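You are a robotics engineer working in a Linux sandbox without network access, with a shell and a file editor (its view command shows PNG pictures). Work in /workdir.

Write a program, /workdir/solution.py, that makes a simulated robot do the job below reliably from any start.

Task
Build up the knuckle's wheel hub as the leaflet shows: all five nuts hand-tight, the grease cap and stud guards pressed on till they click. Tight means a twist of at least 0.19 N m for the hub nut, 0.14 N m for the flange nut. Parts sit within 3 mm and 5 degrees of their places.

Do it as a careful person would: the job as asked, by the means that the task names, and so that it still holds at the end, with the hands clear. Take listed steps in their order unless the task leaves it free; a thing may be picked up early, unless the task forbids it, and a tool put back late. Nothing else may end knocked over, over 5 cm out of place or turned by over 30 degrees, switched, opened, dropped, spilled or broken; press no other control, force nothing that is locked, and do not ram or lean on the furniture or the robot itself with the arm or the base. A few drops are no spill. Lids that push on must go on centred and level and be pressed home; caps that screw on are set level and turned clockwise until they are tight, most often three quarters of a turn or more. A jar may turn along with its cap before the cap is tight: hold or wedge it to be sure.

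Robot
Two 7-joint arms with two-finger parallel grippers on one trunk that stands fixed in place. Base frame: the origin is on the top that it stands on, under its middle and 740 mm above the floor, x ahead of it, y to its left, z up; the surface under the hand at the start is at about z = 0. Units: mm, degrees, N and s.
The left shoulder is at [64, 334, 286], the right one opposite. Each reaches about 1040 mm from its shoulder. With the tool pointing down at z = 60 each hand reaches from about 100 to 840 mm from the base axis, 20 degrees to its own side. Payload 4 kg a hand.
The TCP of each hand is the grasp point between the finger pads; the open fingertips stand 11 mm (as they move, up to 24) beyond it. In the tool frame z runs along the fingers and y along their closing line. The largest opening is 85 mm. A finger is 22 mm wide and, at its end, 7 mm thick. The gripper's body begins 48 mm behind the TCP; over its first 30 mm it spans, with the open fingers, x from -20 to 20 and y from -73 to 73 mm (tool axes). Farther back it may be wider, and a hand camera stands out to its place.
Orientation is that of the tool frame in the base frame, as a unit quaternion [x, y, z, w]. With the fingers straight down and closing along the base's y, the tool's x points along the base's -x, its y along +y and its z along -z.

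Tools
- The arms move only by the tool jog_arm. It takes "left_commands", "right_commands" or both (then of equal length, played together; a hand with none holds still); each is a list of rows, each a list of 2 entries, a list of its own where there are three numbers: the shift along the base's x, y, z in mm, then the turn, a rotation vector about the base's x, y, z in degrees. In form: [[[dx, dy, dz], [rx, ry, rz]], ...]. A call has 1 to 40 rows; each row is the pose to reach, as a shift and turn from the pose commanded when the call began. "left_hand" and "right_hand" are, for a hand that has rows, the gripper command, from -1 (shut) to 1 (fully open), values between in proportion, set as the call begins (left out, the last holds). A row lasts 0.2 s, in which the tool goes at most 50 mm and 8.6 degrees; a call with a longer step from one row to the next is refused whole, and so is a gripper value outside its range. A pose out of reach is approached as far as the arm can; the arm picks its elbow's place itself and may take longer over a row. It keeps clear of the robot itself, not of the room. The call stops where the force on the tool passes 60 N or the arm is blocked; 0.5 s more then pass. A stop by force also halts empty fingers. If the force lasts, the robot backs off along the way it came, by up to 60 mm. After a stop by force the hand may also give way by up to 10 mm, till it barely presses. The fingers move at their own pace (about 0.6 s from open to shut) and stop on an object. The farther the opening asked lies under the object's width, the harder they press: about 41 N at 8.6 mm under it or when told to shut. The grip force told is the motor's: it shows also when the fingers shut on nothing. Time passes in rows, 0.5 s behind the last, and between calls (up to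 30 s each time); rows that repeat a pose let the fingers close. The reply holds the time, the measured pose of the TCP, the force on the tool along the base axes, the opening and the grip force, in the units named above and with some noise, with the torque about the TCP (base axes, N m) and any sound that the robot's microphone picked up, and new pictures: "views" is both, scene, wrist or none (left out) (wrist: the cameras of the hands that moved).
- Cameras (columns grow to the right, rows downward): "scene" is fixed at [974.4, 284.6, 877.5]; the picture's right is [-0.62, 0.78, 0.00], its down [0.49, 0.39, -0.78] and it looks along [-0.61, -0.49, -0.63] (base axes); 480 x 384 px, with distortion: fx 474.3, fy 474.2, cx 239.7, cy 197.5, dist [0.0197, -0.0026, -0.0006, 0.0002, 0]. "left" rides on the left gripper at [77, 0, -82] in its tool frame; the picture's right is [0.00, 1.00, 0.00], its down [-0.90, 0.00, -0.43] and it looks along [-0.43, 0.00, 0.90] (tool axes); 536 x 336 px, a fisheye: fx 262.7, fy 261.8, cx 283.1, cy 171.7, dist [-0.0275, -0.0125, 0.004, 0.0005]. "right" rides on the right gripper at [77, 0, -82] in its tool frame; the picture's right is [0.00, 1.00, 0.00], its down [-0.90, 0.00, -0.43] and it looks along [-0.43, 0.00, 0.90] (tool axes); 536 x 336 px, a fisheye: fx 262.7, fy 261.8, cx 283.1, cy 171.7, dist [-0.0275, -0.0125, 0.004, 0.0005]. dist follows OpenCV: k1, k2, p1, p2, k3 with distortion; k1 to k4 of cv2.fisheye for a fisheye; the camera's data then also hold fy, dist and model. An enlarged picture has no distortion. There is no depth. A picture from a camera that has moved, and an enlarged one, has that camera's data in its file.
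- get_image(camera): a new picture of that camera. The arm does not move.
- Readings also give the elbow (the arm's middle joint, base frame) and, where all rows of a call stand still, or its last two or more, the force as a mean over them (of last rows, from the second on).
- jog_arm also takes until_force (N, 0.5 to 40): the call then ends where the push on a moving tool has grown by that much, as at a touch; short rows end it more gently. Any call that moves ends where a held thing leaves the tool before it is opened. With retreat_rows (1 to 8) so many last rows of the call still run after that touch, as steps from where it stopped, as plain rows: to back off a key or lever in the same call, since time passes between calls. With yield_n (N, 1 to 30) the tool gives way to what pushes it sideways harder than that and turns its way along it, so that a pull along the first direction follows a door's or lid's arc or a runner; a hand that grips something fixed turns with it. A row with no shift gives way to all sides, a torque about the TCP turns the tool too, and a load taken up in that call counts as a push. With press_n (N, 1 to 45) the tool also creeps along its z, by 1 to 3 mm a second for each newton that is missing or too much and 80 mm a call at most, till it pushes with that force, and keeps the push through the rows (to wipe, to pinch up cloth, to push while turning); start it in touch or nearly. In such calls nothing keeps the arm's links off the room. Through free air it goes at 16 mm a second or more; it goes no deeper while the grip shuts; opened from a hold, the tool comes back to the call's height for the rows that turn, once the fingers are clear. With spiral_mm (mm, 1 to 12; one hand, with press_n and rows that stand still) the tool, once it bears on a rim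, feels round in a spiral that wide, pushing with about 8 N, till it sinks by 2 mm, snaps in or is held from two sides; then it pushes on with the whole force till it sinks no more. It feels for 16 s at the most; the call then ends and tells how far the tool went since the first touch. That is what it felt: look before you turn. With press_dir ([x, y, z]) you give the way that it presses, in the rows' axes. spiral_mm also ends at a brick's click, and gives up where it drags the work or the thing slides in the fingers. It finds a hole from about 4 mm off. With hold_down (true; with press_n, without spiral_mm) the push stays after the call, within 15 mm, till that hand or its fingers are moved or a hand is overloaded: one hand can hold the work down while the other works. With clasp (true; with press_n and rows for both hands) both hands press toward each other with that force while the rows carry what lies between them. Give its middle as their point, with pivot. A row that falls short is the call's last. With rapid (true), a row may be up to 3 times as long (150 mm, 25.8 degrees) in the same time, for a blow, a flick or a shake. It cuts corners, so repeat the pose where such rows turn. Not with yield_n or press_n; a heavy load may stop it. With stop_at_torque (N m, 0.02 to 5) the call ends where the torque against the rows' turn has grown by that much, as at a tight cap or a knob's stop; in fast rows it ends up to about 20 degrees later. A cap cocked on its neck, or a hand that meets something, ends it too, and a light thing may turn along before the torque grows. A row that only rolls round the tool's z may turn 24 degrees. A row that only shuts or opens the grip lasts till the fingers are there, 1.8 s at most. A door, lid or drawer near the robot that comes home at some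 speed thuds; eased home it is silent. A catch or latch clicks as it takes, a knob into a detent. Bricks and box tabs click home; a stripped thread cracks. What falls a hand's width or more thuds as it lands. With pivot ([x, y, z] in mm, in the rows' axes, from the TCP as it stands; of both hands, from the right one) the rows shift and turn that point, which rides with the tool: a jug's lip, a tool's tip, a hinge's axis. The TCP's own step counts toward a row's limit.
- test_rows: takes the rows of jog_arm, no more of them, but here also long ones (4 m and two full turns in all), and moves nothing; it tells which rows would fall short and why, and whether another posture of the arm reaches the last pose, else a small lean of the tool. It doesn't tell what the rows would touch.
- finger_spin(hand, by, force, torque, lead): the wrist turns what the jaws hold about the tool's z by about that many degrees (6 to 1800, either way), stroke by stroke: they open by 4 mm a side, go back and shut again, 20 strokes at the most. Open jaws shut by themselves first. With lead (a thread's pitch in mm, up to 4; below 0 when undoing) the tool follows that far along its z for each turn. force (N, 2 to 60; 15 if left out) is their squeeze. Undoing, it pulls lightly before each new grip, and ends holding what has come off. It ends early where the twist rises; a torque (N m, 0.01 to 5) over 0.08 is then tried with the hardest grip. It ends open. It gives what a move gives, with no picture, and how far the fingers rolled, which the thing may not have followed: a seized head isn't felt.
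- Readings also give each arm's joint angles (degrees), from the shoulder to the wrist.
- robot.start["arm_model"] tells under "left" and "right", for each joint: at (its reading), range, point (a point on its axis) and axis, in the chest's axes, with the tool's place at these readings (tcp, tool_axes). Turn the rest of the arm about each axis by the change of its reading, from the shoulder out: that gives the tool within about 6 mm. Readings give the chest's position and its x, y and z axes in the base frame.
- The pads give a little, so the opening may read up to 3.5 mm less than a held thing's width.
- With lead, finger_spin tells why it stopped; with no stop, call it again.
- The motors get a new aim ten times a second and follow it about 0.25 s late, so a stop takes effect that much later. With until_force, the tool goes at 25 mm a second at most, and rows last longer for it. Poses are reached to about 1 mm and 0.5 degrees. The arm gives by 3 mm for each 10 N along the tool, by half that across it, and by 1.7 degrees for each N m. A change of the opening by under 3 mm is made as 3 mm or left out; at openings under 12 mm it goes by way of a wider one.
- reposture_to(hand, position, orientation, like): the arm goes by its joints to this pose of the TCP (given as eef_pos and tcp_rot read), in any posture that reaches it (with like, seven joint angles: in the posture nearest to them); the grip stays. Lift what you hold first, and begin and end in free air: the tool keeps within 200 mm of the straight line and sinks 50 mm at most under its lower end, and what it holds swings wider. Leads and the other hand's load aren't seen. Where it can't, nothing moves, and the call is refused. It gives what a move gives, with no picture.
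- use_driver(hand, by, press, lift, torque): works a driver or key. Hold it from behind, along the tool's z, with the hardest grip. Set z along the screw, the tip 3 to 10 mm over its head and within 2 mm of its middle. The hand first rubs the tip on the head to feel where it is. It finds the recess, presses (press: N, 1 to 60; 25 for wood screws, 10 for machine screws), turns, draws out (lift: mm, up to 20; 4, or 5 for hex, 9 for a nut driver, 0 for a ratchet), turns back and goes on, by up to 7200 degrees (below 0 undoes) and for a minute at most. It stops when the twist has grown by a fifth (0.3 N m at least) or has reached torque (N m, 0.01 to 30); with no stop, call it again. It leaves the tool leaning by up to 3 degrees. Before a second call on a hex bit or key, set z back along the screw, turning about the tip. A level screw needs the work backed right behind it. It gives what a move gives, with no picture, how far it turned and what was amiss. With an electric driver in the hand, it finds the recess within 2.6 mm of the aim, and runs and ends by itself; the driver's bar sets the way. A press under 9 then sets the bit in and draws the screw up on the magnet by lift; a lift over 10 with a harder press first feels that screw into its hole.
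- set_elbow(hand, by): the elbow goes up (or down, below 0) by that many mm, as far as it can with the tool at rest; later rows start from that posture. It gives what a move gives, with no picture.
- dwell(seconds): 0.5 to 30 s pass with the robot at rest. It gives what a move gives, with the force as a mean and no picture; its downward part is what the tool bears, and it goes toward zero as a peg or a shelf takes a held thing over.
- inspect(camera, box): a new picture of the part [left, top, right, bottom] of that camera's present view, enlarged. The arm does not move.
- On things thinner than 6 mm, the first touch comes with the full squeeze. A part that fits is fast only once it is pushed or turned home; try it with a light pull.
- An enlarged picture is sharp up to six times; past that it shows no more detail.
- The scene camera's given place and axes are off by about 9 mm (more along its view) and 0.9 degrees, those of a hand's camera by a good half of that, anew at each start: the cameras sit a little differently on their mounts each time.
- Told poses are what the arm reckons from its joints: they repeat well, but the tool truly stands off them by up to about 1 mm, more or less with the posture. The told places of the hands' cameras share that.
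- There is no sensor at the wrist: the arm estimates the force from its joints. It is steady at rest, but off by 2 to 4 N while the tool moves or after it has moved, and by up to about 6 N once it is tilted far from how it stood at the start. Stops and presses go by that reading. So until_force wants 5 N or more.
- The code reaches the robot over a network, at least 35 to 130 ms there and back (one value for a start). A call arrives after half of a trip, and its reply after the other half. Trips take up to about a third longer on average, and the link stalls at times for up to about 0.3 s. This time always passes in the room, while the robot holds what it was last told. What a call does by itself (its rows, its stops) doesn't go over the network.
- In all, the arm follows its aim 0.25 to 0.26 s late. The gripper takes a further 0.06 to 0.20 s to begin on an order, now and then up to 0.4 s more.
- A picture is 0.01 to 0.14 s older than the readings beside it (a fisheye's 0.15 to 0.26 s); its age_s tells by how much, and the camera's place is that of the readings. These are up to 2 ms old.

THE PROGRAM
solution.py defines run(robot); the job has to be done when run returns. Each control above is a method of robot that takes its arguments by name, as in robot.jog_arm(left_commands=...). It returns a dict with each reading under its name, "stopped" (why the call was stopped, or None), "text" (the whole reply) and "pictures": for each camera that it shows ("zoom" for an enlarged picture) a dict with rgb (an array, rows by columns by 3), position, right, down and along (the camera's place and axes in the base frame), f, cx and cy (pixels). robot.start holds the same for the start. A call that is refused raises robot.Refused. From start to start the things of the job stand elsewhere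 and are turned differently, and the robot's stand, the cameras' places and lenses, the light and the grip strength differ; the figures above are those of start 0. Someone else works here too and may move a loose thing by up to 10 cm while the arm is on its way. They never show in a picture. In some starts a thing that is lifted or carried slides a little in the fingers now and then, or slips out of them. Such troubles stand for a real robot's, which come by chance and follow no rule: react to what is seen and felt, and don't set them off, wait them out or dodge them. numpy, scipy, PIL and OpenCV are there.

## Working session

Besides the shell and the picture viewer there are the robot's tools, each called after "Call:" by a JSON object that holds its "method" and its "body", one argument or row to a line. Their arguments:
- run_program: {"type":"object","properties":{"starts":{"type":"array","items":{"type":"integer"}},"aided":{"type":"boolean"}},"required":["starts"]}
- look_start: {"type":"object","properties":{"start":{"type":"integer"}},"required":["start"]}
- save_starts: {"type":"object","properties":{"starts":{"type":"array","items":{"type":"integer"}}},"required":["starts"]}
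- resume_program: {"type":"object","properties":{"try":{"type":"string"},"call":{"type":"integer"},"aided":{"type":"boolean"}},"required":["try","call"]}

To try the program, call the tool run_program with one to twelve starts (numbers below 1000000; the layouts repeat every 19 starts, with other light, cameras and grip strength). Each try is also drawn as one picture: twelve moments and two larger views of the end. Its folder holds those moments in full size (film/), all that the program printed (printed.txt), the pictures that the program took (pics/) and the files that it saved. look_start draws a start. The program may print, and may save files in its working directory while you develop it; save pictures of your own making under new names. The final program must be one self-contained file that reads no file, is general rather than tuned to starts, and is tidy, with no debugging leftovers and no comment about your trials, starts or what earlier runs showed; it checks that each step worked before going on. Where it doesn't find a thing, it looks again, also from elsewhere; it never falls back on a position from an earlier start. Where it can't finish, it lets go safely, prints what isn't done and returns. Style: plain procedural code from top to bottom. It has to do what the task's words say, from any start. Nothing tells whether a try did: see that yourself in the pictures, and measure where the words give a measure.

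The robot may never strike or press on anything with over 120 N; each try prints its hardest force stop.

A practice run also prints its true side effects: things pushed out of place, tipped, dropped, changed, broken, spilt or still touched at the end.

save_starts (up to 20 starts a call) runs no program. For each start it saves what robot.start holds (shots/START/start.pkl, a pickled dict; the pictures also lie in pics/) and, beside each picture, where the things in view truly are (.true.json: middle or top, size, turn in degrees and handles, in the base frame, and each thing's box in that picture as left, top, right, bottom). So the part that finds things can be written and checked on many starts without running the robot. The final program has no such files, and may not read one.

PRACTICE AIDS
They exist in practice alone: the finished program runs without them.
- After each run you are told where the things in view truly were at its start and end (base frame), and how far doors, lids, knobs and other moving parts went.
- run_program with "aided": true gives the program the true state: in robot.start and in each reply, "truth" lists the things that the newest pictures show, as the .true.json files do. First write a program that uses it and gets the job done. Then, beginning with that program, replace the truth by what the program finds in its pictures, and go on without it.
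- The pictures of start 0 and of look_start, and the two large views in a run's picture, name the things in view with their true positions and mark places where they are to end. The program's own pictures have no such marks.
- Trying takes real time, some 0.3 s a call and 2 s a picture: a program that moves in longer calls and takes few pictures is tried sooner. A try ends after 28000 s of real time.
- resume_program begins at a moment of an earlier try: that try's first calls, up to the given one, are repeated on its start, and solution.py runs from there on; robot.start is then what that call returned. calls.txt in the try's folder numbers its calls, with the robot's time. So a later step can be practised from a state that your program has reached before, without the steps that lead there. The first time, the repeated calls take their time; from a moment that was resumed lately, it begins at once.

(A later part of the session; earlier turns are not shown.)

```bash
cd /workdir; cat src/10_motion.py src/20_camera.py src/30_knuckle.py
```

```text
# ---------------------------------------------------------------- moving the working arm

def act(control, **arguments):
    reply = getattr(world['robot'], control)(**arguments)
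    readings.update(reply)
    for sound in re.findall('snap|click|pop', ' '.join(re.findall('heard:.*', reply['text']))):
        world['clicked'] = sound != 'pop'
    return reply


def reading(name):
    return readings[world['hand'] + '_' + name]


def tool():
    return frame(reading('eef_pos'), Rot.from_quat(reading('tcp_rot')).as_matrix())


def shoulder():
    return SHOULDER[world['hand']]


def wrist_of(pose):
    return pose[:3, 3] - WRIST_TO_TCP * pose[:3, 2]


def elbow_of(pose):
    """Where the elbow is when it is up."""
    reach = wrist_of(pose) - shoulder()
    length = min(np.linalg.norm(reach), UPPER_ARM + FOREARM - 1)
    lift = np.degrees(np.arccos((UPPER_ARM ** 2 + length ** 2 - FOREARM ** 2) / (2 * UPPER_ARM * length)))
    return shoulder() + UPPER_ARM * turn(np.cross(reach, Z), lift) @ reach / np.linalg.norm(reach)


def joints_for(pose):
    """Joint angles with the elbow up, and the least room to a joint limit in degrees."""
    side = INWARD[world['hand']]
    reach = wrist_of(pose) - shoulder()
    if not 200 < np.linalg.norm(reach) < UPPER_ARM + FOREARM - 12:
        return None, -90.0
    upper = elbow_of(pose) - shoulder()
    swing, bend = heading(reach), angle_between(upper, reach - upper)
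    pitch = angle_between(Z, reach) - angle_between(upper, reach)
    rest = (turn(Z, swing) @ turn(Y, pitch + bend)).T @ pose[:3, :3] @ turn(Z, 180)
    twist = wrapped(heading(rest[:, 2]), 180.0)
    rest = turn(Z, -twist) @ rest
    nod = np.degrees(np.arctan2(rest[0, 2], rest[2, 2]))
    roll = heading((turn(Y, -nod) @ rest)[:, 0])
    angles = np.array([side * swing, pitch, 0, bend, -side * twist, nod, -side * roll])
    return angles, min(np.min(JOINT_LIMITS - np.abs(angles)), nod - 12)


def arm_terms(pose):
    """A pose as the arm sees it: swing, reach and height of the wrist, lean and roll of the tool."""
    reach = wrist_of(pose) - shoulder()
    swing = heading(reach)
    axes = turn(Z, -swing) @ pose[:3, :3]
    lean = tipping(-Z, axes[:, 2])
    return np.array([swing, np.hypot(*reach[:2]), reach[2], *Rot.from_matrix(lean).as_rotvec()[:2],
                     heading((lean.T @ axes)[:, 0])])


def pose_from(terms):
    axes = turn(Z, terms[0]) @ Rot.from_rotvec([terms[3], terms[4], 0]).as_matrix() @ facing_down(terms[5])
    wrist = shoulder() + turn(Z, terms[0]) @ [terms[1], 0, terms[2]]
    return frame(wrist + WRIST_TO_TCP * axes[:, 2], axes)


def perch(pose):
    """The upright pose above everything from which the tool comes down to this one."""
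    swing, reach, _, _, _, roll = arm_terms(pose)
    side = INWARD[world['hand']]
    return pose_from([side * min(side * swing, 66), np.clip(reach, 250, 470), PERCH_HEIGHT, 0, 0, np.clip(roll, -160, 160)])


def parking():
    return pose_from([-55 * INWARD[world['hand']], 265, PERCH_HEIGHT, 0, 0, 0])


def line(start, end, step=40.0):
    """Poses along the straight way from start to end."""
    distance, angle = gap(start, end)
    count = int(max(1, np.ceil(distance / step), np.ceil(angle / 7)))
    spin = Rot.from_matrix(end[:3, :3] @ start[:3, :3].T).as_rotvec()
    return [frame(start[:3, 3] + (end[:3, 3] - start[:3, 3]) * k / count,
                  Rot.from_rotvec(spin * k / count).as_matrix() @ start[:3, :3]) for k in range(1, count + 1)]


def arc(start, end, step=40.0, straight=False):
    """Poses round the shoulder, or straight, from start to end; the last joint never passes its limit."""
    a, b = arm_terms(start), arm_terms(end)
    count = len(line(start, end, step))
    while True:
        poses = [start] + [pose_from(a + (b - a) * k / count) for k in range(1, count + 1)]
        if straight:
            poses = [frame(at, pose[:3, :3]) for at, pose in zip(np.linspace(start[:3, 3], end[:3, 3], count + 1), poses)]
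        excess = (np.array([gap(p, q) for p, q in zip(poses, poses[1:])]) / [1.1 * step, 7.7]).max()
        if excess <= 1:
            return poses[1:]
        count = int(np.ceil(count * excess))


def rows_for(start, poses):
    return [[(pose[:3, 3] - start[:3, 3]).tolist(),
             Rot.from_matrix(pose[:3, :3] @ start[:3, :3].T).as_rotvec(degrees=True).tolist()] for pose in poses]


def follow(poses, width=None, **options):
    """Takes the tool through the poses, with the jaws at that width. Gives why it stopped, or None."""
    if width is not None:
        options[world['hand'] + '_hand'] = float(np.clip(width / 42.5 - 1, -1, 1))
    start = tool()
    poses = line(start, poses[0]) + list(poses[1:])
    for first in range(0, len(poses), 40):
        part = poses[first:first + 40]
        if act('jog_arm', **{world['hand'] + '_commands': rows_for(start, part)}, **options)['stopped']:
            break
        start = part[-1]
    return readings['stopped']


def arrive(poses, width=None, within=1.5):
    """Follows a way through free air, and makes sure that the tool got to its end. Turning the tool makes
    the elbow sag, so the way is taken in legs, with the elbow raised again before each."""
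    turned = np.cumsum([gap(a, b)[1] for a, b in zip([tool()] + poses, poses)])
    legs = (turned / (turned[-1] + 1) * np.ceil((turned[-1] + 1) / 50)).astype(int)
    for leg in np.unique(legs):
        if np.linalg.norm(reading('elbow') - elbow_of(tool())) > 70:
            act('set_elbow', hand=world['hand'], by=200)
        stopped = follow([pose for pose, number in zip(poses, legs) if number == leg], width)
        if stopped:
            break
    for _ in range(2):
        distance, angle = gap(tool(), poses[-1])
        if stopped or distance > 25 or max(distance, 2 * angle) < within:
            break
        stopped = follow(poses[-1:] * 2)
    if stopped or gap(tool(), poses[-1])[0] > 6:
        raise RuntimeError(stopped or 'the hand fell short of its aim')


def set_jaws(width):
    follow([tool()], width)


def reposture(pose):
    act('reposture_to', hand=world['hand'], position=pose[:3, 3].tolist(),
        orientation=Rot.from_matrix(pose[:3, :3]).as_quat().tolist(), like=joints_for(pose)[0].tolist())


def ahead(way, pose):
    """The rest of a way, from its pose nearest to this one."""
    return way[int(np.argmin([sum(gap(pose, other)) for other in way])):]


def index_at(way, distance):
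    """The first pose of a way that lies so far from its low end."""
    return next(k for k, pose in enumerate(way) if gap(pose, way[0])[0] > distance)


def leave():
    """Goes back up the way by which the tool came down. A way runs from its low end to a perch."""
    rest = ahead(world['way'], tool())[1:] if world['way'] else []
    if rest:
        arrive(rest, within=5)


def swing_to(pose):
    """Goes to another perch. Long swings go by the joints, which keeps the elbow up."""
    leave()
    start, end = arm_terms(tool()), arm_terms(pose)
    count = int(abs(end[0] - start[0]) / 65) + 1
    if abs(end[0] - start[0]) > 25 or abs(reading('joint angles')[2]) > 12:
        for k in range(1, count + 1):
            reposture(pose_from(start + (end - start) * k / count))
    if max(gap(tool(), pose)) > 3:
        arrive(arc(tool(), pose), within=5)


def change_hand(hand):
    """Parks the working arm, and goes on with this one."""
    if hand != world['hand']:
        swing_to(parking())
        world['hand'] = hand
        world['way'] = []


def enter(way, end=0, width=None, within=1.5):
    """Comes down a way as far as its pose with that index."""
    swing_to(way[-1])
    world['way'] = way
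    arrive(way[end:][::-1], width, within)


def visit(pose):
    """Goes to a pose high over the bench."""
    enter([pose] + arc(pose, perch(pose)), within=5)

# ---------------------------------------------------------------- the hand's camera

def project(view, points):
    local = (points - view['pose'][:3, 3]) @ view['pose'][:3, :3]
    return view['centre'] + view['f'] * local[..., :2] / np.maximum(local[..., 2:], 1.0)


def outline_mask(view, point_sets, grow=2):
    mask = np.zeros(view['rgb'].shape[:2], np.uint8)
    for points in point_sets:
        pixels = (8 * np.clip(project(view, points), -3000, 3000)).round().astype(np.int32)
        cv2.fillConvexPoly(mask, cv2.convexHull(pixels), 1, shift=3)
    return cv2.dilate(mask, np.ones((2 * grow + 1,) * 2)) > 0


def shape_mask(view, shape, pose, grow=2):
    return outline_mask(view, [placed(pose, corners) for corners in shape['lumps']], grow)


def aim_view(view):
    """Sets the camera's pose from the mount, and masks the fingers."""
    view['pose'] = view['tool'] @ world['mount']
    corners = [[(x, y, z) for x in box[:, 0] for y in box[:, 1] for z in box[:, 2]]
               for box in gripper_boxes(view['opening'])[:11]]
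    view['fingers'] = outline_mask(view, [placed(view['tool'], box) for box in corners])


def make_view(picture, pose, width):
    tone = np.log(picture['rgb'].astype(np.float32) + 16)
    view = dict(rgb=picture['rgb'], tone=cv2.GaussianBlur(tone, (0, 0), 0.9), f=picture['f'],
                centre=np.array([picture['cx'], picture['cy']]), tool=pose, opening=width)
    aim_view(view)
    return view


def lookup(image, pixels, outside):
    column, row = np.round(pixels[..., 0]).astype(int), np.round(pixels[..., 1]).astype(int)
    inside = (column >= 2) & (row >= 2) & (column < image.shape[1] - 2) & (row < image.shape[0] - 2)
    return np.where(inside, image[row * inside, column * inside], outside)


def visible_edges(view, shape, pose, hidden):
    """The edges of a shape that show in a view, in the shape's frame, and their share of all that face it."""
    points, tangents = edges_from(shape, placed(np.linalg.inv(pose), view['pose'][:3, 3]))
    shown = ~lookup(hidden, project(view, placed(pose, points)), True)
    return points[shown], tangents[shown], shown.mean() if len(shown) else 0.0


def edge_pulls(view, pose, points, tangents, reach):
    """For each edge point: how far across the nearest edge of the picture lies (pixels), how much that
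    counts, and how the point's pixel moves with a shift of the point."""
    spots = placed(pose, points)
    pixels = project(view, spots)
    slopes = np.stack([(project(view, spots + 0.01 * axis) - pixels) / 0.01 for axis in (X, Y, Z)], 2)
    along = np.einsum('nij,nj->ni', slopes, tangents @ pose[:3, :3].T)
    normal = along[:, ::-1] * [1, -1] / np.linalg.norm(along, axis=1)[:, None]
    offsets = np.arange(-reach - 1, reach + 1.01, 0.5)
    probes = (pixels[:, None] + offsets[:, None] * normal[:, None]).astype(np.float32)
    sideways = (1.5 * normal[:, None, ::-1] * [1, -1]).astype(np.float32)
    tones = sum(cv2.remap(view['tone'], probes + k * sideways, None, cv2.INTER_LINEAR, borderMode=cv2.BORDER_REPLICATE)
                for k in (-1, 0, 1)) / 3
    steep = np.linalg.norm(tones[:, 2:] - tones[:, :-2], axis=2)
    before, here, after = steep[:, :-2], steep[:, 1:-1], steep[:, 2:]
    offsets = offsets[2:-2]
    merit = ((here >= before) & (here > after)) * np.minimum(here / 0.06, 1) * np.exp(-(offsets / reach) ** 2)
    best, rows = merit.argmax(1), np.arange(len(spots))
    before, here, after = before[rows, best], here[rows, best], after[rows, best]
    fine = np.clip((before - after) / (2 * (before - 2 * here + after) - 1e-9), -1, 1)
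    weight = (merit[rows, best] > 0) * np.clip((here - 0.015) / 0.05, 0, 1)
    return offsets[best] + 0.5 * fine, weight, np.einsum('ni,nij->nj', normal, slopes)


def nudged(pose, step, centre):
    """The pose after a small shift and a small turn (radians) about a centre."""
    spin = Rot.from_rotvec(step[3:]).as_matrix()
    return frame(centre + step[:3] + spin @ (pose[:3, 3] - centre), spin @ pose[:3, :3])


def fit(view, shape, pose, play, hidden, reach=2.5, axes=np.eye(3)):
    """Moves a shape onto its edges in the view. Play is how far it may be off, along and about the axes
    (mm, degrees); reach is how far edges are sought (mm). Gives the pose and the share of edges that agree."""
    scale = view['f'] / np.linalg.norm(placed(pose, shape['middle']) - view['pose'][:3, 3])
    freedom = np.kron(np.eye(2), axes) * np.r_[play[:3], np.radians(play[3:])]
    moved = np.zeros(6)
    for turn_count, pixels in enumerate(np.geomspace(max(reach * scale, 2.0), 1.5, 8)):
        if turn_count % 3 == 0:
            points, tangents, _ = visible_edges(view, shape, pose, hidden)
        if len(points) < 12:
            return pose, 0.0
        centre = placed(pose, shape['middle'])
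        pull, weight, slope = edge_pulls(view, pose, points, tangents, np.ceil(2 * pixels) / 2)
        rows = np.c_[slope, np.cross(placed(pose, points) - centre, slope)] @ freedom
        step = np.zeros(6)
        for _ in range(4):
            trust = 0.15 * weight / (1 + ((pull - rows @ step) / (0.4 * pixels)) ** 2)
            step = np.linalg.solve(rows.T @ (rows * trust[:, None]) + np.eye(6), rows.T @ (trust * pull) - moved)
        moved += step
        pose = nudged(pose, freedom @ step, centre)
    return pose, float(np.mean(weight * np.exp(-0.5 * (pull - rows @ step) ** 2)))


def grain(view):
    """The direction of the picture's edges as a double angle, as long as the edge is strong (1 at most)."""
    if 'grain' not in view:
        dx, dy = (cv2.Sobel(view['tone'], cv2.CV_32F, *order, scale=1 / 8) for order in ((1, 0), (0, 1)))
        energy = cv2.GaussianBlur(np.dstack([(dx * dx - dy * dy).sum(2), (2 * dx * dy).sum(2)]), (0, 0), 0.8)
        size = np.linalg.norm(energy, axis=2) + 1e-9
        view['grain'] = (energy[..., 0] + 1j * energy[..., 1]) / size * np.clip((np.sqrt(size) - 0.01) / 0.04, 0, 1)
    return view['grain']


def sweep(view, shape, pose, shifts, hidden, spins=((0, 0, 0),), keep=20):
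    """Tries a pose at many shifts and small turns (rotation vectors); gives the best poses and their scores."""
    centre, middle = shifts.mean(0), placed(pose, shape['middle'])
    points, tangents = edges_from(shape, placed(np.linalg.inv(shifted(pose, centre)), view['pose'][:3, 3]))
    chosen = np.random.default_rng(0).permutation(len(points))[:144]
    spins = np.radians(spins)
    turns = Rot.from_rotvec(spins).as_matrix().transpose(0, 2, 1)
    points = middle + (placed(pose, points[chosen]) - middle) @ turns
    along = project(view, points + centre + tangents[chosen] @ pose[:3, :3].T @ turns) - project(view, points + centre)
    wanted = -np.exp(-2j * np.arctan2(along[..., 1], along[..., 0]))
    field = np.where(hidden, np.nan, grain(view))
    spin, shift = np.divmod(np.arange(len(spins) * len(shifts)), len(shifts))
    total = np.zeros(len(spin))
    for first in range(0, len(chosen), 16):
        found = lookup(field, project(view, points[spin, first:first + 16] + shifts[shift, None]), np.nan)
        agree = np.maximum((found * wanted[spin, first:first + 16]).real, 0) ** 2 / (np.abs(found) + 1e-6)
        total += np.nan_to_num(agree, nan=0.25).sum(1)
        best = np.argsort(-total)[:max(keep, len(total) // 3)]
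        spin, shift, total = spin[best], shift[best], total[best]
    return ([nudged(pose, np.r_[shifts[j], spins[i]], middle) for i, j in zip(spin[:keep], shift[:keep])],
            total[:keep] / len(chosen))


def grid(centre, half, step):
    span = np.arange(-(half // step), half // step + 1) * step
    return np.stack(np.meshgrid(centre[0] + span, centre[1] + span, [0.0]), -1).reshape(-1, 3)


def camera_pose(aim, distance, axes, ray=(-0.3, 0.0, 0.954)):
    """The tool's pose from which the camera sees a point at that distance, along that ray of the tool."""
    return frame(aim - axes @ (world['mount'][:3, 3] + distance * np.array(ray)), axes)


def box_round(points, pose, least=30):
    """The part of the fisheye picture that holds the points."""
    lens = world['lens']
    local = placed(np.linalg.inv(pose @ world['mount']), points)
    off = np.hypot(local[:, 0], local[:, 1]) + 1e-9
    angle = np.arctan2(off, local[:, 2])
    bent = angle * np.polyval([*lens['dist'][::-1], 1], angle ** 2)
    pixels = [lens['cx'], lens['cy']] + local[:, :2] * (bent / off)[:, None] * [lens['f'], lens['fy']]
    size = np.array(lens['rgb'].shape[1::-1])
    low, high = np.clip(pixels.min(0), 0, size), np.clip(pixels.max(0), 0, size)
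    half = np.maximum((high - low) / 2, least)
    centre = np.clip((low + high) / 2, half, size - half)
    return [int(v) for v in (*(centre - half), *(centre + half))]


def look(points=None, box=None):
    """An enlarged picture of the right hand's camera that holds the points."""
    reply = act('inspect', camera='right', box=box or box_round(np.asarray(points), tool()))
    return make_view(reply['pictures']['zoom'], tool(), reading('opening'))


# ---------------------------------------------------------------- finding the knuckle, and the camera's true mount

# The hand's turn and lean, the camera's distance, and the ray of the tool along which the spindle shows.
KNUCKLE_VIEWS = [(-100, 0, 190, (-0.3, 0, 0.954)), (-30, 0, 260, (0, 0.45, 0.893)), (0, 0, 190, (-0.33, 0, 0.944)),
                 (0, 0, 260, (0, -0.45, 0.893)), (60, 20, 200, (-0.3, 0, 0.954)), (140, 0, 190, (-0.3, 0, 0.954))]


def spot_knuckle(view):
    """The pose of the knuckle by its spindle and studs, or None."""
    camera = view['pose']
    below = camera[:3, 3] + camera[:3, :3] @ [*((268 - view['centre']) / view['f']), 1] * (camera[2, 3] - 260)
    guesses = []
    for yaw in range(-12, 13, 3):
        poses, scores = sweep(view, SPINDLE, upright(0, 0, 0, yaw), grid(below, 130, 1.2), view['fingers'])
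        guesses += [(scores[k], poses[k]) for k in (0, 5)]
    fits = [fit(view, SPINDLE, pose, [4, 4, 6, 1, 1, 2], view['fingers'])
            for _, pose in sorted(guesses, key=lambda guess: -guess[0])[:5]]
    pose, agreement = max(fits, key=lambda result: result[1])
    return pose if agreement > 0.4 else None


def solve_mount(sightings, knuckle):
    """The camera's mount and the knuckle's pose that explain all sightings (tool pose, knuckle in the camera)."""
    def guess(x):
        return (world['mount'] @ frame(x[:3], Rot.from_rotvec(x[3:6], degrees=True).as_matrix()),
                upright(knuckle[0, 3] + x[6], knuckle[1, 3] + x[7], x[8], heading(knuckle[:3, 0]) + x[9]))

    def misses(x):
        mount, pose = guess(x)
        errors = [np.linalg.inv(pose) @ hand @ mount @ seen for hand, seen in sightings]
        return np.concatenate([np.r_[(placed(e, 260 * Z) - 260 * Z) / [0.4, 0.4, 0.6],
                                     Rot.from_matrix(e[:3, :3]).as_rotvec(degrees=True) / [0.2, 0.2, 0.1]]
                               for e in errors] + [x / [6, 6, 6, 1, 1, 1, 20, 20, 0.3, 3]])

    return guess(least_squares(misses, np.zeros(10), loss='soft_l1').x)


def find_knuckle():
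    """Finds the knuckle, and from several views of its spindle the camera's true mount."""
    for x, y in ((310, -255), (310, -410), (310, -100), (430, -300), (310, -560)):
        visit(frame([x, y, 470], facing_down(0)))
        first = look(box=[153, 0, 413, 215])
        knuckle = spot_knuckle(first)
        if knuckle is not None:
            break
    else:
        raise RuntimeError('the knuckle is not to be seen')
    sightings = [(first['tool'], np.linalg.inv(first['pose']) @ knuckle)]
    for yaw, lean, distance, ray in KNUCKLE_VIEWS:
        pose = camera_pose(placed(knuckle, 260 * Z), distance, facing_down(yaw, lean), ray)
        arrive(arc(tool(), pose) + [pose] * 2, within=5)
        view = look(placed(knuckle, SPINDLE['hull'] * [1.25, 1.25, 1]))
        seen = sweep(view, SPINDLE, knuckle, grid([0, 0], 16, 0.6), view['fingers'])[0][0]
        for reach in (3, 1):
            seen, agreement = fit(view, SPINDLE, seen, [4, 4, 6, 1, 1, 1], view['fingers'], reach)
        if agreement > 0.3:
            sightings.append((view['tool'], np.linalg.inv(view['pose']) @ seen))
            world['mount'], knuckle = solve_mount(sightings, knuckle)
    if len(sightings) < 4:
        raise RuntimeError('the spindle does not show clearly enough')
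    world['knuckle'] = knuckle
    return first
```

```bash
cd /workdir; cat src/35_finding.py; cat dev/build.py; cat dev/ev.sh; ls dev
```

```text
# ---------------------------------------------------------------- finding the loose things

LARGE = ('shield', 'bearing', 'hub')
SEARCHES = [('grey', LARGE), ('grey', ('cap', 'flange nut') + FIXTURES), ('bright', ('washer',)),
            ('gold', ('bush', 'hub nut', 'guard')), ('red', ('seal',)), ('blue', ('sensor',))]


def bench_under(view, pixels):
    """Where the rays through the pixels meet the bench."""
    camera = view['pose']
    rays = np.concatenate([(pixels - view['centre']) / view['f'], np.ones_like(pixels[..., :1])], -1) @ camera[:3, :3].T
    return camera[:2, 3] + rays[..., :2] * camera[2, 3] / np.maximum(-rays[..., 2:], 0.3)


def pixels_of(view):
    rows, columns = view['rgb'].shape[:2]
    return np.stack(np.meshgrid(np.arange(columns), np.arange(rows)), -1).astype(float)


def hues(view):
    """Redness, yellowness and brightness of each pixel."""
    return view['tone'] @ np.array([[1, 0, 1 / 3], [-1, 1, 1 / 3], [0, -1, 1 / 3]], np.float32)


def blocked(view):
    """The pixels in which the bench is out of sight for good."""
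    spots = bench_under(view, pixels_of(view))
    beyond = ((spots < BENCH[0]) | (spots > BENCH[1])).any(2)
    bodies = [(KNUCKLE, world['knuckle']), (SPINDLE, world['knuckle']), (TRUNK, np.eye(4))]
    bodies += [(SHAPES[part['kind']], part['pose']) for part in fitted]
    return np.any([beyond, view['fingers']] + [shape_mask(view, *body) for body in bodies], 0)


def learn_wood(view):
    """Takes the bench's colour as the measure for all other colours."""
    world['wood'] = np.median(hues(view)[~blocked(view) & ~shape_mask(view, PLATE, world['knuckle'])], 0)


def colours(view):
    if 'colours' not in view:
        red, yellow, bright = (hues(view) - world['wood']).transpose(2, 0, 1)
        grey = (yellow < -0.09) & (yellow > -0.45) & (red > -0.3)
        view['colours'] = {'grey': grey, 'bright': grey & (bright > -0.22),
                           'gold': (yellow > 0.13) & (red < 0.35), 'yellow': yellow > 0.4,
                           'red': (red > 0.2) & (yellow < 0.2), 'blue': yellow < -0.42}
    return view['colours']


def resting_axes(shape, tilt):
    """The ways in which a thing can lie at a tilt, in steps fine enough for matching its outline."""
    period = shape['period'] if tilt % 180 == 0 else 360
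    count = max(1, round(period / np.clip(700 / shape['size'].max(), 6, 20)))
    return [turn(Z, yaw) @ turn(Y, tilt) for yaw in np.linspace(0, period, count, False)]


def laid(shape, axes, spot, level):
    """The pose of a thing that rests at that level with its middle over the spot."""
    return frame([*(spot - (axes @ shape['middle'])[:2]), level - (shape['hull'] @ axes[2]).min()], axes)


def end_for_end(shape, pose):
    return pose @ frame(shape['size'][2] * Z, FLIP)


def stencil(shape, pose, eye, cell):
    """The thing's outline as the eye sees it on the bench, weighted against a band round it, and its corner."""
    points = placed(pose, np.vstack([shape['painted'], shape['skin'][shape['skin'][:, 2] >= shape.get('bare', 0)]]))
    flat = eye[:2] + (points[:, :2] - eye[:2]) * eye[2] / (eye[2] - points[:, 2:])
    corner = flat.min(0) - 2 * cell
    cells = np.round((flat - corner) / cell).astype(int)
    inner = np.zeros(cells.max(0) + 3, np.uint8)
    inner[cells[:, 0], cells[:, 1]] = 1
    inner = cv2.morphologyEx(inner, cv2.MORPH_CLOSE, np.ones((3, 3)))
    band = cv2.dilate(inner, np.ones((5, 5))) - inner
    return (inner / inner.sum() - band / band.sum()).astype(np.float32), corner


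def likeness(view, shape, axes, spot, level, signs, cell, half):
    """The pose within half of the spot whose outline best matches the signed colour mask, and how well (up to 1)."""
    eye = view['pose'][:3, 3]
    pose = laid(shape, axes, spot, level)
    weights, corner = stencil(shape, pose, eye, cell)
    count = int(half / cell)
    low = corner - count * cell
    to_view = np.array([[view['f'], 0, view['centre'][0]], [0, view['f'], view['centre'][1]], [0, 0, 1]]) @ view['pose'][:3, :3].T
    patch = cv2.warpPerspective(signs, to_view @ np.c_[cell * Y, cell * X, [*low, 0] - eye],
                                (weights.shape[1] + 2 * count, weights.shape[0] + 2 * count), flags=cv2.WARP_INVERSE_MAP | 1)
    scores = cv2.matchTemplate(patch, weights, cv2.TM_CCORR)
    best = np.array(np.unravel_index(scores.argmax(), scores.shape))
    shrink = 1 - placed(pose, shape['middle'])[2] / eye[2]
    return shifted(pose, [*((best - count) * cell * shrink), 0]), float(scores.max())


def level_at(spot):
    """The height on which a thing with its middle over the spot rests."""
    for thing in things:
        if 'level' in SHAPES[thing['kind']] and np.linalg.norm(thing['pose'][:2, 3] - spot) < 20:
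            return SHAPES[thing['kind']]['level']
    return 10.0 * solid_at(PLATE, placed(np.linalg.inv(world['knuckle']), [[*spot, 5]]))[0]


def outline_match(view, shape, pose, hidden):
    """How well the thing's colour fills its outline and ends there, up to 1."""
    scale = view['f'] / np.linalg.norm(placed(pose, shape['middle']) - view['pose'][:3, 3])
    lumps = [placed(pose, lump) for lump in shape['lumps'] if lump[:, 2].max() > shape.get('bare', 0)]
    band = outline_mask(view, lumps, int(1 + 2.5 * scale)) & ~outline_mask(view, lumps, 1) & ~hidden
    colour = colours(view)[shape['colour']]
    filled = lookup(np.where(hidden, np.nan, colour), project(view, placed(pose, shape['painted'])), np.nan)
    return np.nansum(filled) / (np.isfinite(filled).sum() + 1) - (colour & band).sum() / (band.sum() + 1)


def share_in_sight(view, shape, pose, hidden):
    return 1 - lookup(hidden, project(view, placed(pose, shape['filling'][::5])), True).mean()


def snapped(view, shape, pose, hidden):
    """The pose nearby, shifted and turned a little, at which the edges of a large thing agree best."""
    side = np.cross(Z, pose[:3, 2])
    tilts = (-10, -5, 0, 5, 10) if np.linalg.norm(side) > 0.2 else (0,)
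    spins = [yaw * Z + 0.8 * tilt * side + roll * pose[:3, 2] for yaw in (-8, -4, 0, 4, 8) for tilt in tilts for roll in tilts]
    return sweep(view, shape, pose, grid([0, 0], 10, 1.25), hidden, spins)[0][0]


def examine(view, kind, pose, hidden):
    """Fits a resting thing to the view. Its score is about 1.6 where it is right and under 1.25 where it is wrong."""
    shape = SHAPES[kind]
    tipped = 10 < angle_between(pose[:3, 2], Z) < 170
    pose, agreement = fit(view, shape, pose, [4, 4, 4, 8, 8, 10] if tipped else [4, 4, 2, 0.3, 0.3, 10], hidden, 3.0)
    shown = share_in_sight(view, shape, pose, hidden)
    distance = np.linalg.norm(placed(pose, shape['middle']) - view['pose'][:3, 3])
    outline = outline_match(view, shape, pose, hidden)
    return dict(kind=kind, pose=pose, score=agreement + outline - 0.08 * (pose[2, 2] < 0.9), outline=outline,
                shown=shown, sharpness=shown ** 3 / distance)


def guesses_for(view, kind, blob, hidden):
    """The likeliest poses of a thing of that kind in a blob of its colour, one or two for each way to rest."""
    shape, eye = SHAPES[kind], view['pose'][:3, 3]
    spots = bench_under(view, np.argwhere(blob)[:, ::-1].astype(float))
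    extent = np.ptp(spots, axis=0).max()
    if extent < 0.6 * shape['size'][:2].max():
        return []
    spot = eye[:2] + ((spots.min(0) + spots.max(0)) / 2 - eye[:2]) * (1 - shape['size'][2] / 2 / eye[2])
    cell = max(1.5, shape['size'].max() / 40)
    signs = np.where(hidden, 0, (blob & colours(view)[shape['colour']]) - 0.5).astype(np.float32)
    signs = cv2.GaussianBlur(signs, (0, 0), 0.3 * cell * view['f'] / eye[2])
    guesses = []
    for tilt in shape['rests']:
        rough = [likeness(view, shape, axes, spot, 0.0, signs, cell, extent / 2) for axes in resting_axes(shape, tilt)]
        for pose, _ in sorted(rough, key=lambda guess: -guess[1])[:3]:
            middle = placed(pose, shape['middle'])[:2]
            guesses.append(likeness(view, shape, pose[:3, :3], middle, level_at(middle), signs, cell, 10))
    best = max(score for _, score in guesses)
    poses = [pose for pose, score in guesses if score > max(0.38, best - 0.15)]
    poses += [end_for_end(shape, pose) for pose in poses if kind == 'guard']
    return [snapped(view, shape, pose, hidden) for pose in poses] if kind in LARGE + FIXTURES else poses


def blobs_of(view, colour, hidden):
    mask = cv2.morphologyEx((colours(view)[colour] & ~hidden).astype(np.uint8), cv2.MORPH_OPEN, np.ones((4, 4)))
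    count, labels, sizes, _ = cv2.connectedComponentsWithStats(cv2.dilate(mask, np.ones((3, 3))))
    least = 130 * (view['f'] / view['pose'][2, 3]) ** 2
    return [labels == k for k in range(1, count) if sizes[k, cv2.CC_STAT_AREA] > least]


def explain(view, blob, kinds, hidden, rivals=()):
    """The thing that accounts for most of a blob, or None."""
    found = [examine(view, kind, pose, hidden) for kind in kinds for pose in guesses_for(view, kind, blob, hidden)]
    return max([thing for thing in [*found, *rivals] if thing['score'] > 1.3 and thing['shown'] > 0.6], default=None,
               key=lambda thing: (thing['score'] - 1.2) * thing['shown']
               * np.sqrt(shape_mask(view, SHAPES[thing['kind']], thing['pose']).sum()))


def forget(thing):
    things[:] = [other for other in things if other is not thing]


def top_of(thing):
    return placed(thing['pose'], SHAPES[thing['kind']]['hull'])[:, 2].max()


def overlap(thing, other):
    """The share of a thing that lies inside another one."""
    points = placed(np.linalg.inv(other['pose']) @ thing['pose'], SHAPES[thing['kind']]['filling'][::5])
    return solid_at(SHAPES[other['kind']], points).mean()


def covered(view, kinds):
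    """What is out of sight or already accounted for, when things of these kinds are sought."""
    hidden = view['blocked'].copy()
    for thing in things:
        if thing['kind'] in LARGE + kinds or not (kinds == LARGE or thing['kind'] in FIXTURES + ('washer',)):
            hidden |= shape_mask(view, SHAPES[thing['kind']], thing['pose'])
    return hidden


def check_known(view):
    """Drops the things that are no longer where they were, and looks anew at those that now show more sharply."""
    hidden = view['blocked']
    for thing in sorted(things, key=top_of, reverse=True):
        shape = SHAPES[thing['kind']]
        if share_in_sight(view, shape, thing['pose'], hidden) > 0.75:
            again = examine(view, thing['kind'], thing['pose'], hidden)
            sharper = again['sharpness'] > 1.1 * thing['sharpness']
            if again['score'] < (0.8 if thing['kind'] in FIXTURES else 1.1) and (sharper or again['outline'] < 0.25):
                forget(thing)
                continue
            if sharper or again['score'] > thing['score'] + 0.15:
                kinds = next(kinds for _, kinds in SEARCHES if thing['kind'] in kinds)
                blob = shape_mask(view, shape, again['pose'], 8) & ~hidden
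                thing.update(explain(view, blob, kinds, hidden, [again]) or {})
        mouths = [placed(thing['pose'], lumps_of(hole)[0][24:]) for hole in shape['holes'] if thing['kind'] in FIXTURES]
        hidden = hidden | shape_mask(view, SHAPES[thing['kind']], thing['pose']) & ~outline_mask(view, mouths, 0)


def take_stock(view):
    """Brings the list of things up to date with a view."""
    view['blocked'] = blocked(view)
    check_known(view)
    for colour, kinds in SEARCHES:
        blobs = blobs_of(view, colour, covered(view, kinds))
        while blobs:
            blob = blobs.pop()
            thing = explain(view, blob, kinds, covered(view, kinds))
            if thing and all(overlap(thing, other) < 0.25 or other['score'] < thing['score'] for other in things):
                things[:] = [other for other in things if overlap(other, thing) < 0.25] + [thing]
                blobs += blobs_of(view, colour, covered(view, kinds) | ~blob)
import sys,glob,base64,zlib,argparse
ap=argparse.ArgumentParser(); ap.add_argument('--cp'); ap.add_argument('--last',default='len(STEPS)'); ap.add_argument('--skip',default=''); ap.add_argument('--final',action='store_true'); ap.add_argument('--extra')
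a=ap.parse_args()
s=''.join(open(f).read() for f in sorted(glob.glob('/workdir/src/*.py')))
if a.final: s=''.join(l for l in s.splitlines(True) if "world['agreement']" not in l)
if not a.final:
    s+=open('/workdir/dev/harness.py').read()
    s+=f"RESUME={base64.b64encode(zlib.compress(open(a.cp,'rb').read())).decode() if a.cp else None!r}\nLAST={a.last}\nSKIP=[{a.skip}]\n"
    if a.extra: s+=open(a.extra).read()
open('/workdir/solution.py','w').write(s); compile(s,'s','exec'); print(len(s.split('\n')),'lines')
#!/bin/bash
# ev.sh run... : events per step
for r in "$@"; do echo "== $r"; python3 - /workdir/runs/$r/trace.txt <<'PY'
import sys,re
out=[];cur=None
for l in open(sys.argv[1]):
    m=re.match(r'=== step (\d+) call (\d+) wall \d+ ?(.*)',l)
    if m: cur=[f'{m[1]} {m[3]} @{m[2]}:']; out.append(cur); continue
    if cur is None:
        cur=['prep']; out.append(cur)
    if 'PICK' in l: cur.append('p')
    if l.startswith('Going on'):
        t=l.split(': ',1)[1].strip()
        cur.append('SLIP' if 'left the tool' in t else '['+re.sub(r'the (bush|sensor|shield|bearing|flange nut|seal|hub nut|hub|washer|cap|guard) ?','',t)[:42]+']')
    if 'REFUSED' in l: cur.append('REFUSED')
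    if 'thud' in l: cur.append('thud')
    if 'spiral' in l: cur.append('s')
    if re.match(r'\d+ jog_ar L',l) and 'L' not in cur[-1:]: cur.append('L')
    if 'ONSEAT' in l:
        m=re.search(r'array\(\[(.*)\]\)\) q (.*)',l); cur.append('('+','.join(x.strip() for x in m[1].split(','))+')' if m else '(none)')
for c in out:
    if len(c)>3 or (len(c)==3 and c[1]!='p'): print('  ',' '.join(c)[:600])
PY
done
base0.py
build.py
cal0.py
core.py
ev.sh
harness.py
load.py
meas.py
mech_common.py
pics.py
plot.py
rings.py
sheet.py
show.sh
t1.py
t2.py
t3.py
tr.sh
x1.npy
```

```bash
cd /workdir; cat dev/harness.py; ls runs | tail -30; python3 dev/build.py
```

```text
# ================= dev harness
import pickle,base64,time,traceback,zlib
np.set_printoptions(precision=1,suppress=True,linewidth=200)
LOGF=open('trace.txt','w'); N=[0]; T0=time.time()
_print=print
def print(*a): _print(*a,file=LOGF,flush=True)
def say(*a): _print(*a); print(*a)
_act=act
CAP=4800
class Late(Exception): pass
def act(control,**a):
    if time.time()-T0>CAP: raise Late('wall time is up')
    try: r=_act(control,**a)
    except Exception as e:
        print('REFUSED',control,e); N[0]+=1; raise
    N[0]+=1
    if control not in('inspect','get_image'):
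        h=a.get('hand') or ('left' if 'left_commands' in a else 'right')
        extra={k:(np.round(v,2).tolist() if not isinstance(v,str) else v) for k,v in a.items() if not k.endswith('commands') and k not in('hand','like','position','orientation')}
        txt=' | '.join(l for l in r['text'].split('\n') if not l.startswith(('left','right','chest','clock','stops so far','truth')) and l)
        txt=txt.replace('; the commanded pose is now the measured one','')
        print(N[0],control[:6],('L' if h=='left' else '')+str(len(a.get(h+'_commands',[]))),extra or '','t%.0f'%r['clock'],np.array(r[h+'_eef_pos']),'F',np.array(r[h+'_force']),'op',r[h+'_opening'],round(r[h+'_gripper_force']),'q3',round(r[h+'_joint angles'][2]),txt[:260])
    return r
VIEWS=[]
_look=look
def look(points=None,box=None):
    v=_look(points,box); v['n']=N[0]
    cv2.imwrite(f'v{N[0]:04d}.png',v['rgb'][...,::-1]); VIEWS.append(dict(n=N[0],f=v['f'],centre=v['centre'],tool=v['tool'],opening=v['opening'],mount=world['mount'].copy(),fits=[]))
    print(N[0],'look')
    for t in readings.get('truth',[]):
        if t['name'].endswith(world.get('kind','#')) and (t['centre'][2]>100 or t['tilt']>5) and not any(np.linalg.norm(placed(f['pose'],SHAPES[f['kind']]['middle'])-t['centre'])<4 for f in fitted): print('   TRUTH',t['name'],t['centre'],t['yaw'],t['tilt'],t['foot_top_z'])
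    return v
def pp(P): return f"{P[:3,3]} yaw {heading(P[:3,0]):.1f} axis {np.degrees(P[:2,2])}"
_in_hand=in_hand
def in_hand(kind,held):
    world['agreement']=-1
    try: h=_in_hand(kind,held)
    except RuntimeError: print('   INHAND failed q',world['agreement']); raise
    pass; VIEWS[-1]['fits'].append((kind,tool()@held,tool()@h))
    d=np.linalg.inv(world['knuckle'])@tool()@h
    print('   INHAND',kind,'shift',h[:3,3]-held[:3,3],'turn',Rot.from_matrix(h[:3,:3]@held[:3,:3].T).as_rotvec(degrees=True),'rel',pp(d),'q %.2f'%world['agreement'])
    return h
_on_seat=on_seat
def on_seat(kind,seat):
    p=_on_seat(kind,seat)
    if p is not None: VIEWS[-1]['fits'].append((kind,seat,p))
    print('   ONSEAT',kind,None if p is None else (pp(np.linalg.inv(world['knuckle'])@p),np.array(standing(seat,p))),'q %.2f'%world['agreement'])
    return p
_pick=pick
def pick(thing,seat,way):
    h=np.linalg.inv(way[0])@thing['pose']
    print('   PICK',thing['kind'],pp(thing['pose']),'tilt %.0f slant %.0f askew %.0f'%(angle_between(thing['pose'][:3,2],Z),angle_between(way[0][:3,2],-Z),angle_between(h[:3,2],-Z)))
    return _pick(thing,seat,way)
_take=take_stock
def take_stock(v):
    before={id(t):(t['kind'],t['pose']) for t in things}; keep=list(things); _take(v)
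    for t in keep:
        if not any(t is o for o in things): print('   GONE',t['kind'],t['pose'][:3,3])
    for t in things:
        if id(t) not in before or before[id(t)][0]!=t['kind'] or angle_between(before[id(t)][1][:3,2],t['pose'][:3,2])>20: print('   NEW',t['kind'],t['pose'][:3,3],'tilt %.0f s %.2f'%(angle_between(t['pose'][:3,2],Z),t['score']))
    VIEWS[-1]['fits']+=[(t['kind'],t['pose'],t['pose']) for t in things]
def checkpoint(step):
    state=dict(world={k:v for k,v in world.items() if k!='robot'},things=things,fitted=fitted,step=step,n=N[0])
    pickle.dump(state,open(f'cp{step:02d}.pkl','wb')); pickle.dump(VIEWS,open('views.pkl','wb'))
    print(f'=== step {step} call {N[0]} wall {time.time()-T0:.0f}',STEPS[step][0] if step<len(STEPS) else '')
def run(robot):
    world.update(robot=robot,held=None,way=[]); readings.update(robot.start); first=0
    try:
        if RESUME:
            s=pickle.loads(zlib.decompress(base64.b64decode(RESUME))); world.update(s['world']); things[:]=s['things']; fitted[:]=s['fitted']; first=s['step']; N[0]=s['n']
        if RESUME: fitted.extend(dict(kind=k,pose=world['knuckle']@q) for k,q in STEPS[len(fitted):first])
        else: prepare(robot)
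        for step in range(first,LAST):
            checkpoint(step); kind,seat=STEPS[step]; world['kind']=kind
            if step not in SKIP: install(kind,seat_of(kind,seat))
            else: fitted.append(dict(kind=kind,pose=world['knuckle']@seat))
        checkpoint(LAST); say('finished at',readings['clock'],'wall',round(time.time()-T0))
    except Exception:
        print(traceback.format_exc()); say(traceback.format_exc()[-150:]); say('failed in step',world.get('kind'),readings['clock'])
    pickle.dump(VIEWS,open('views.pkl','wb')); checkpoint(99); globals()['CAP']=1e9; let_go()
022_start50
022_start51
023_start52
023_start53
024_start0
024_start19
024_start38
024_start54
024_start55
024_start57
025_start0
025_start19
025_start38
025_start54
025_start55
025_start56
025_start57
026_start59
026_start63
026_start65
026_start66
026_start67
026_start68
026_start69
026_start73
026_start74
026_start75
026_start76
026_start95
027_start66
1807 lines
```

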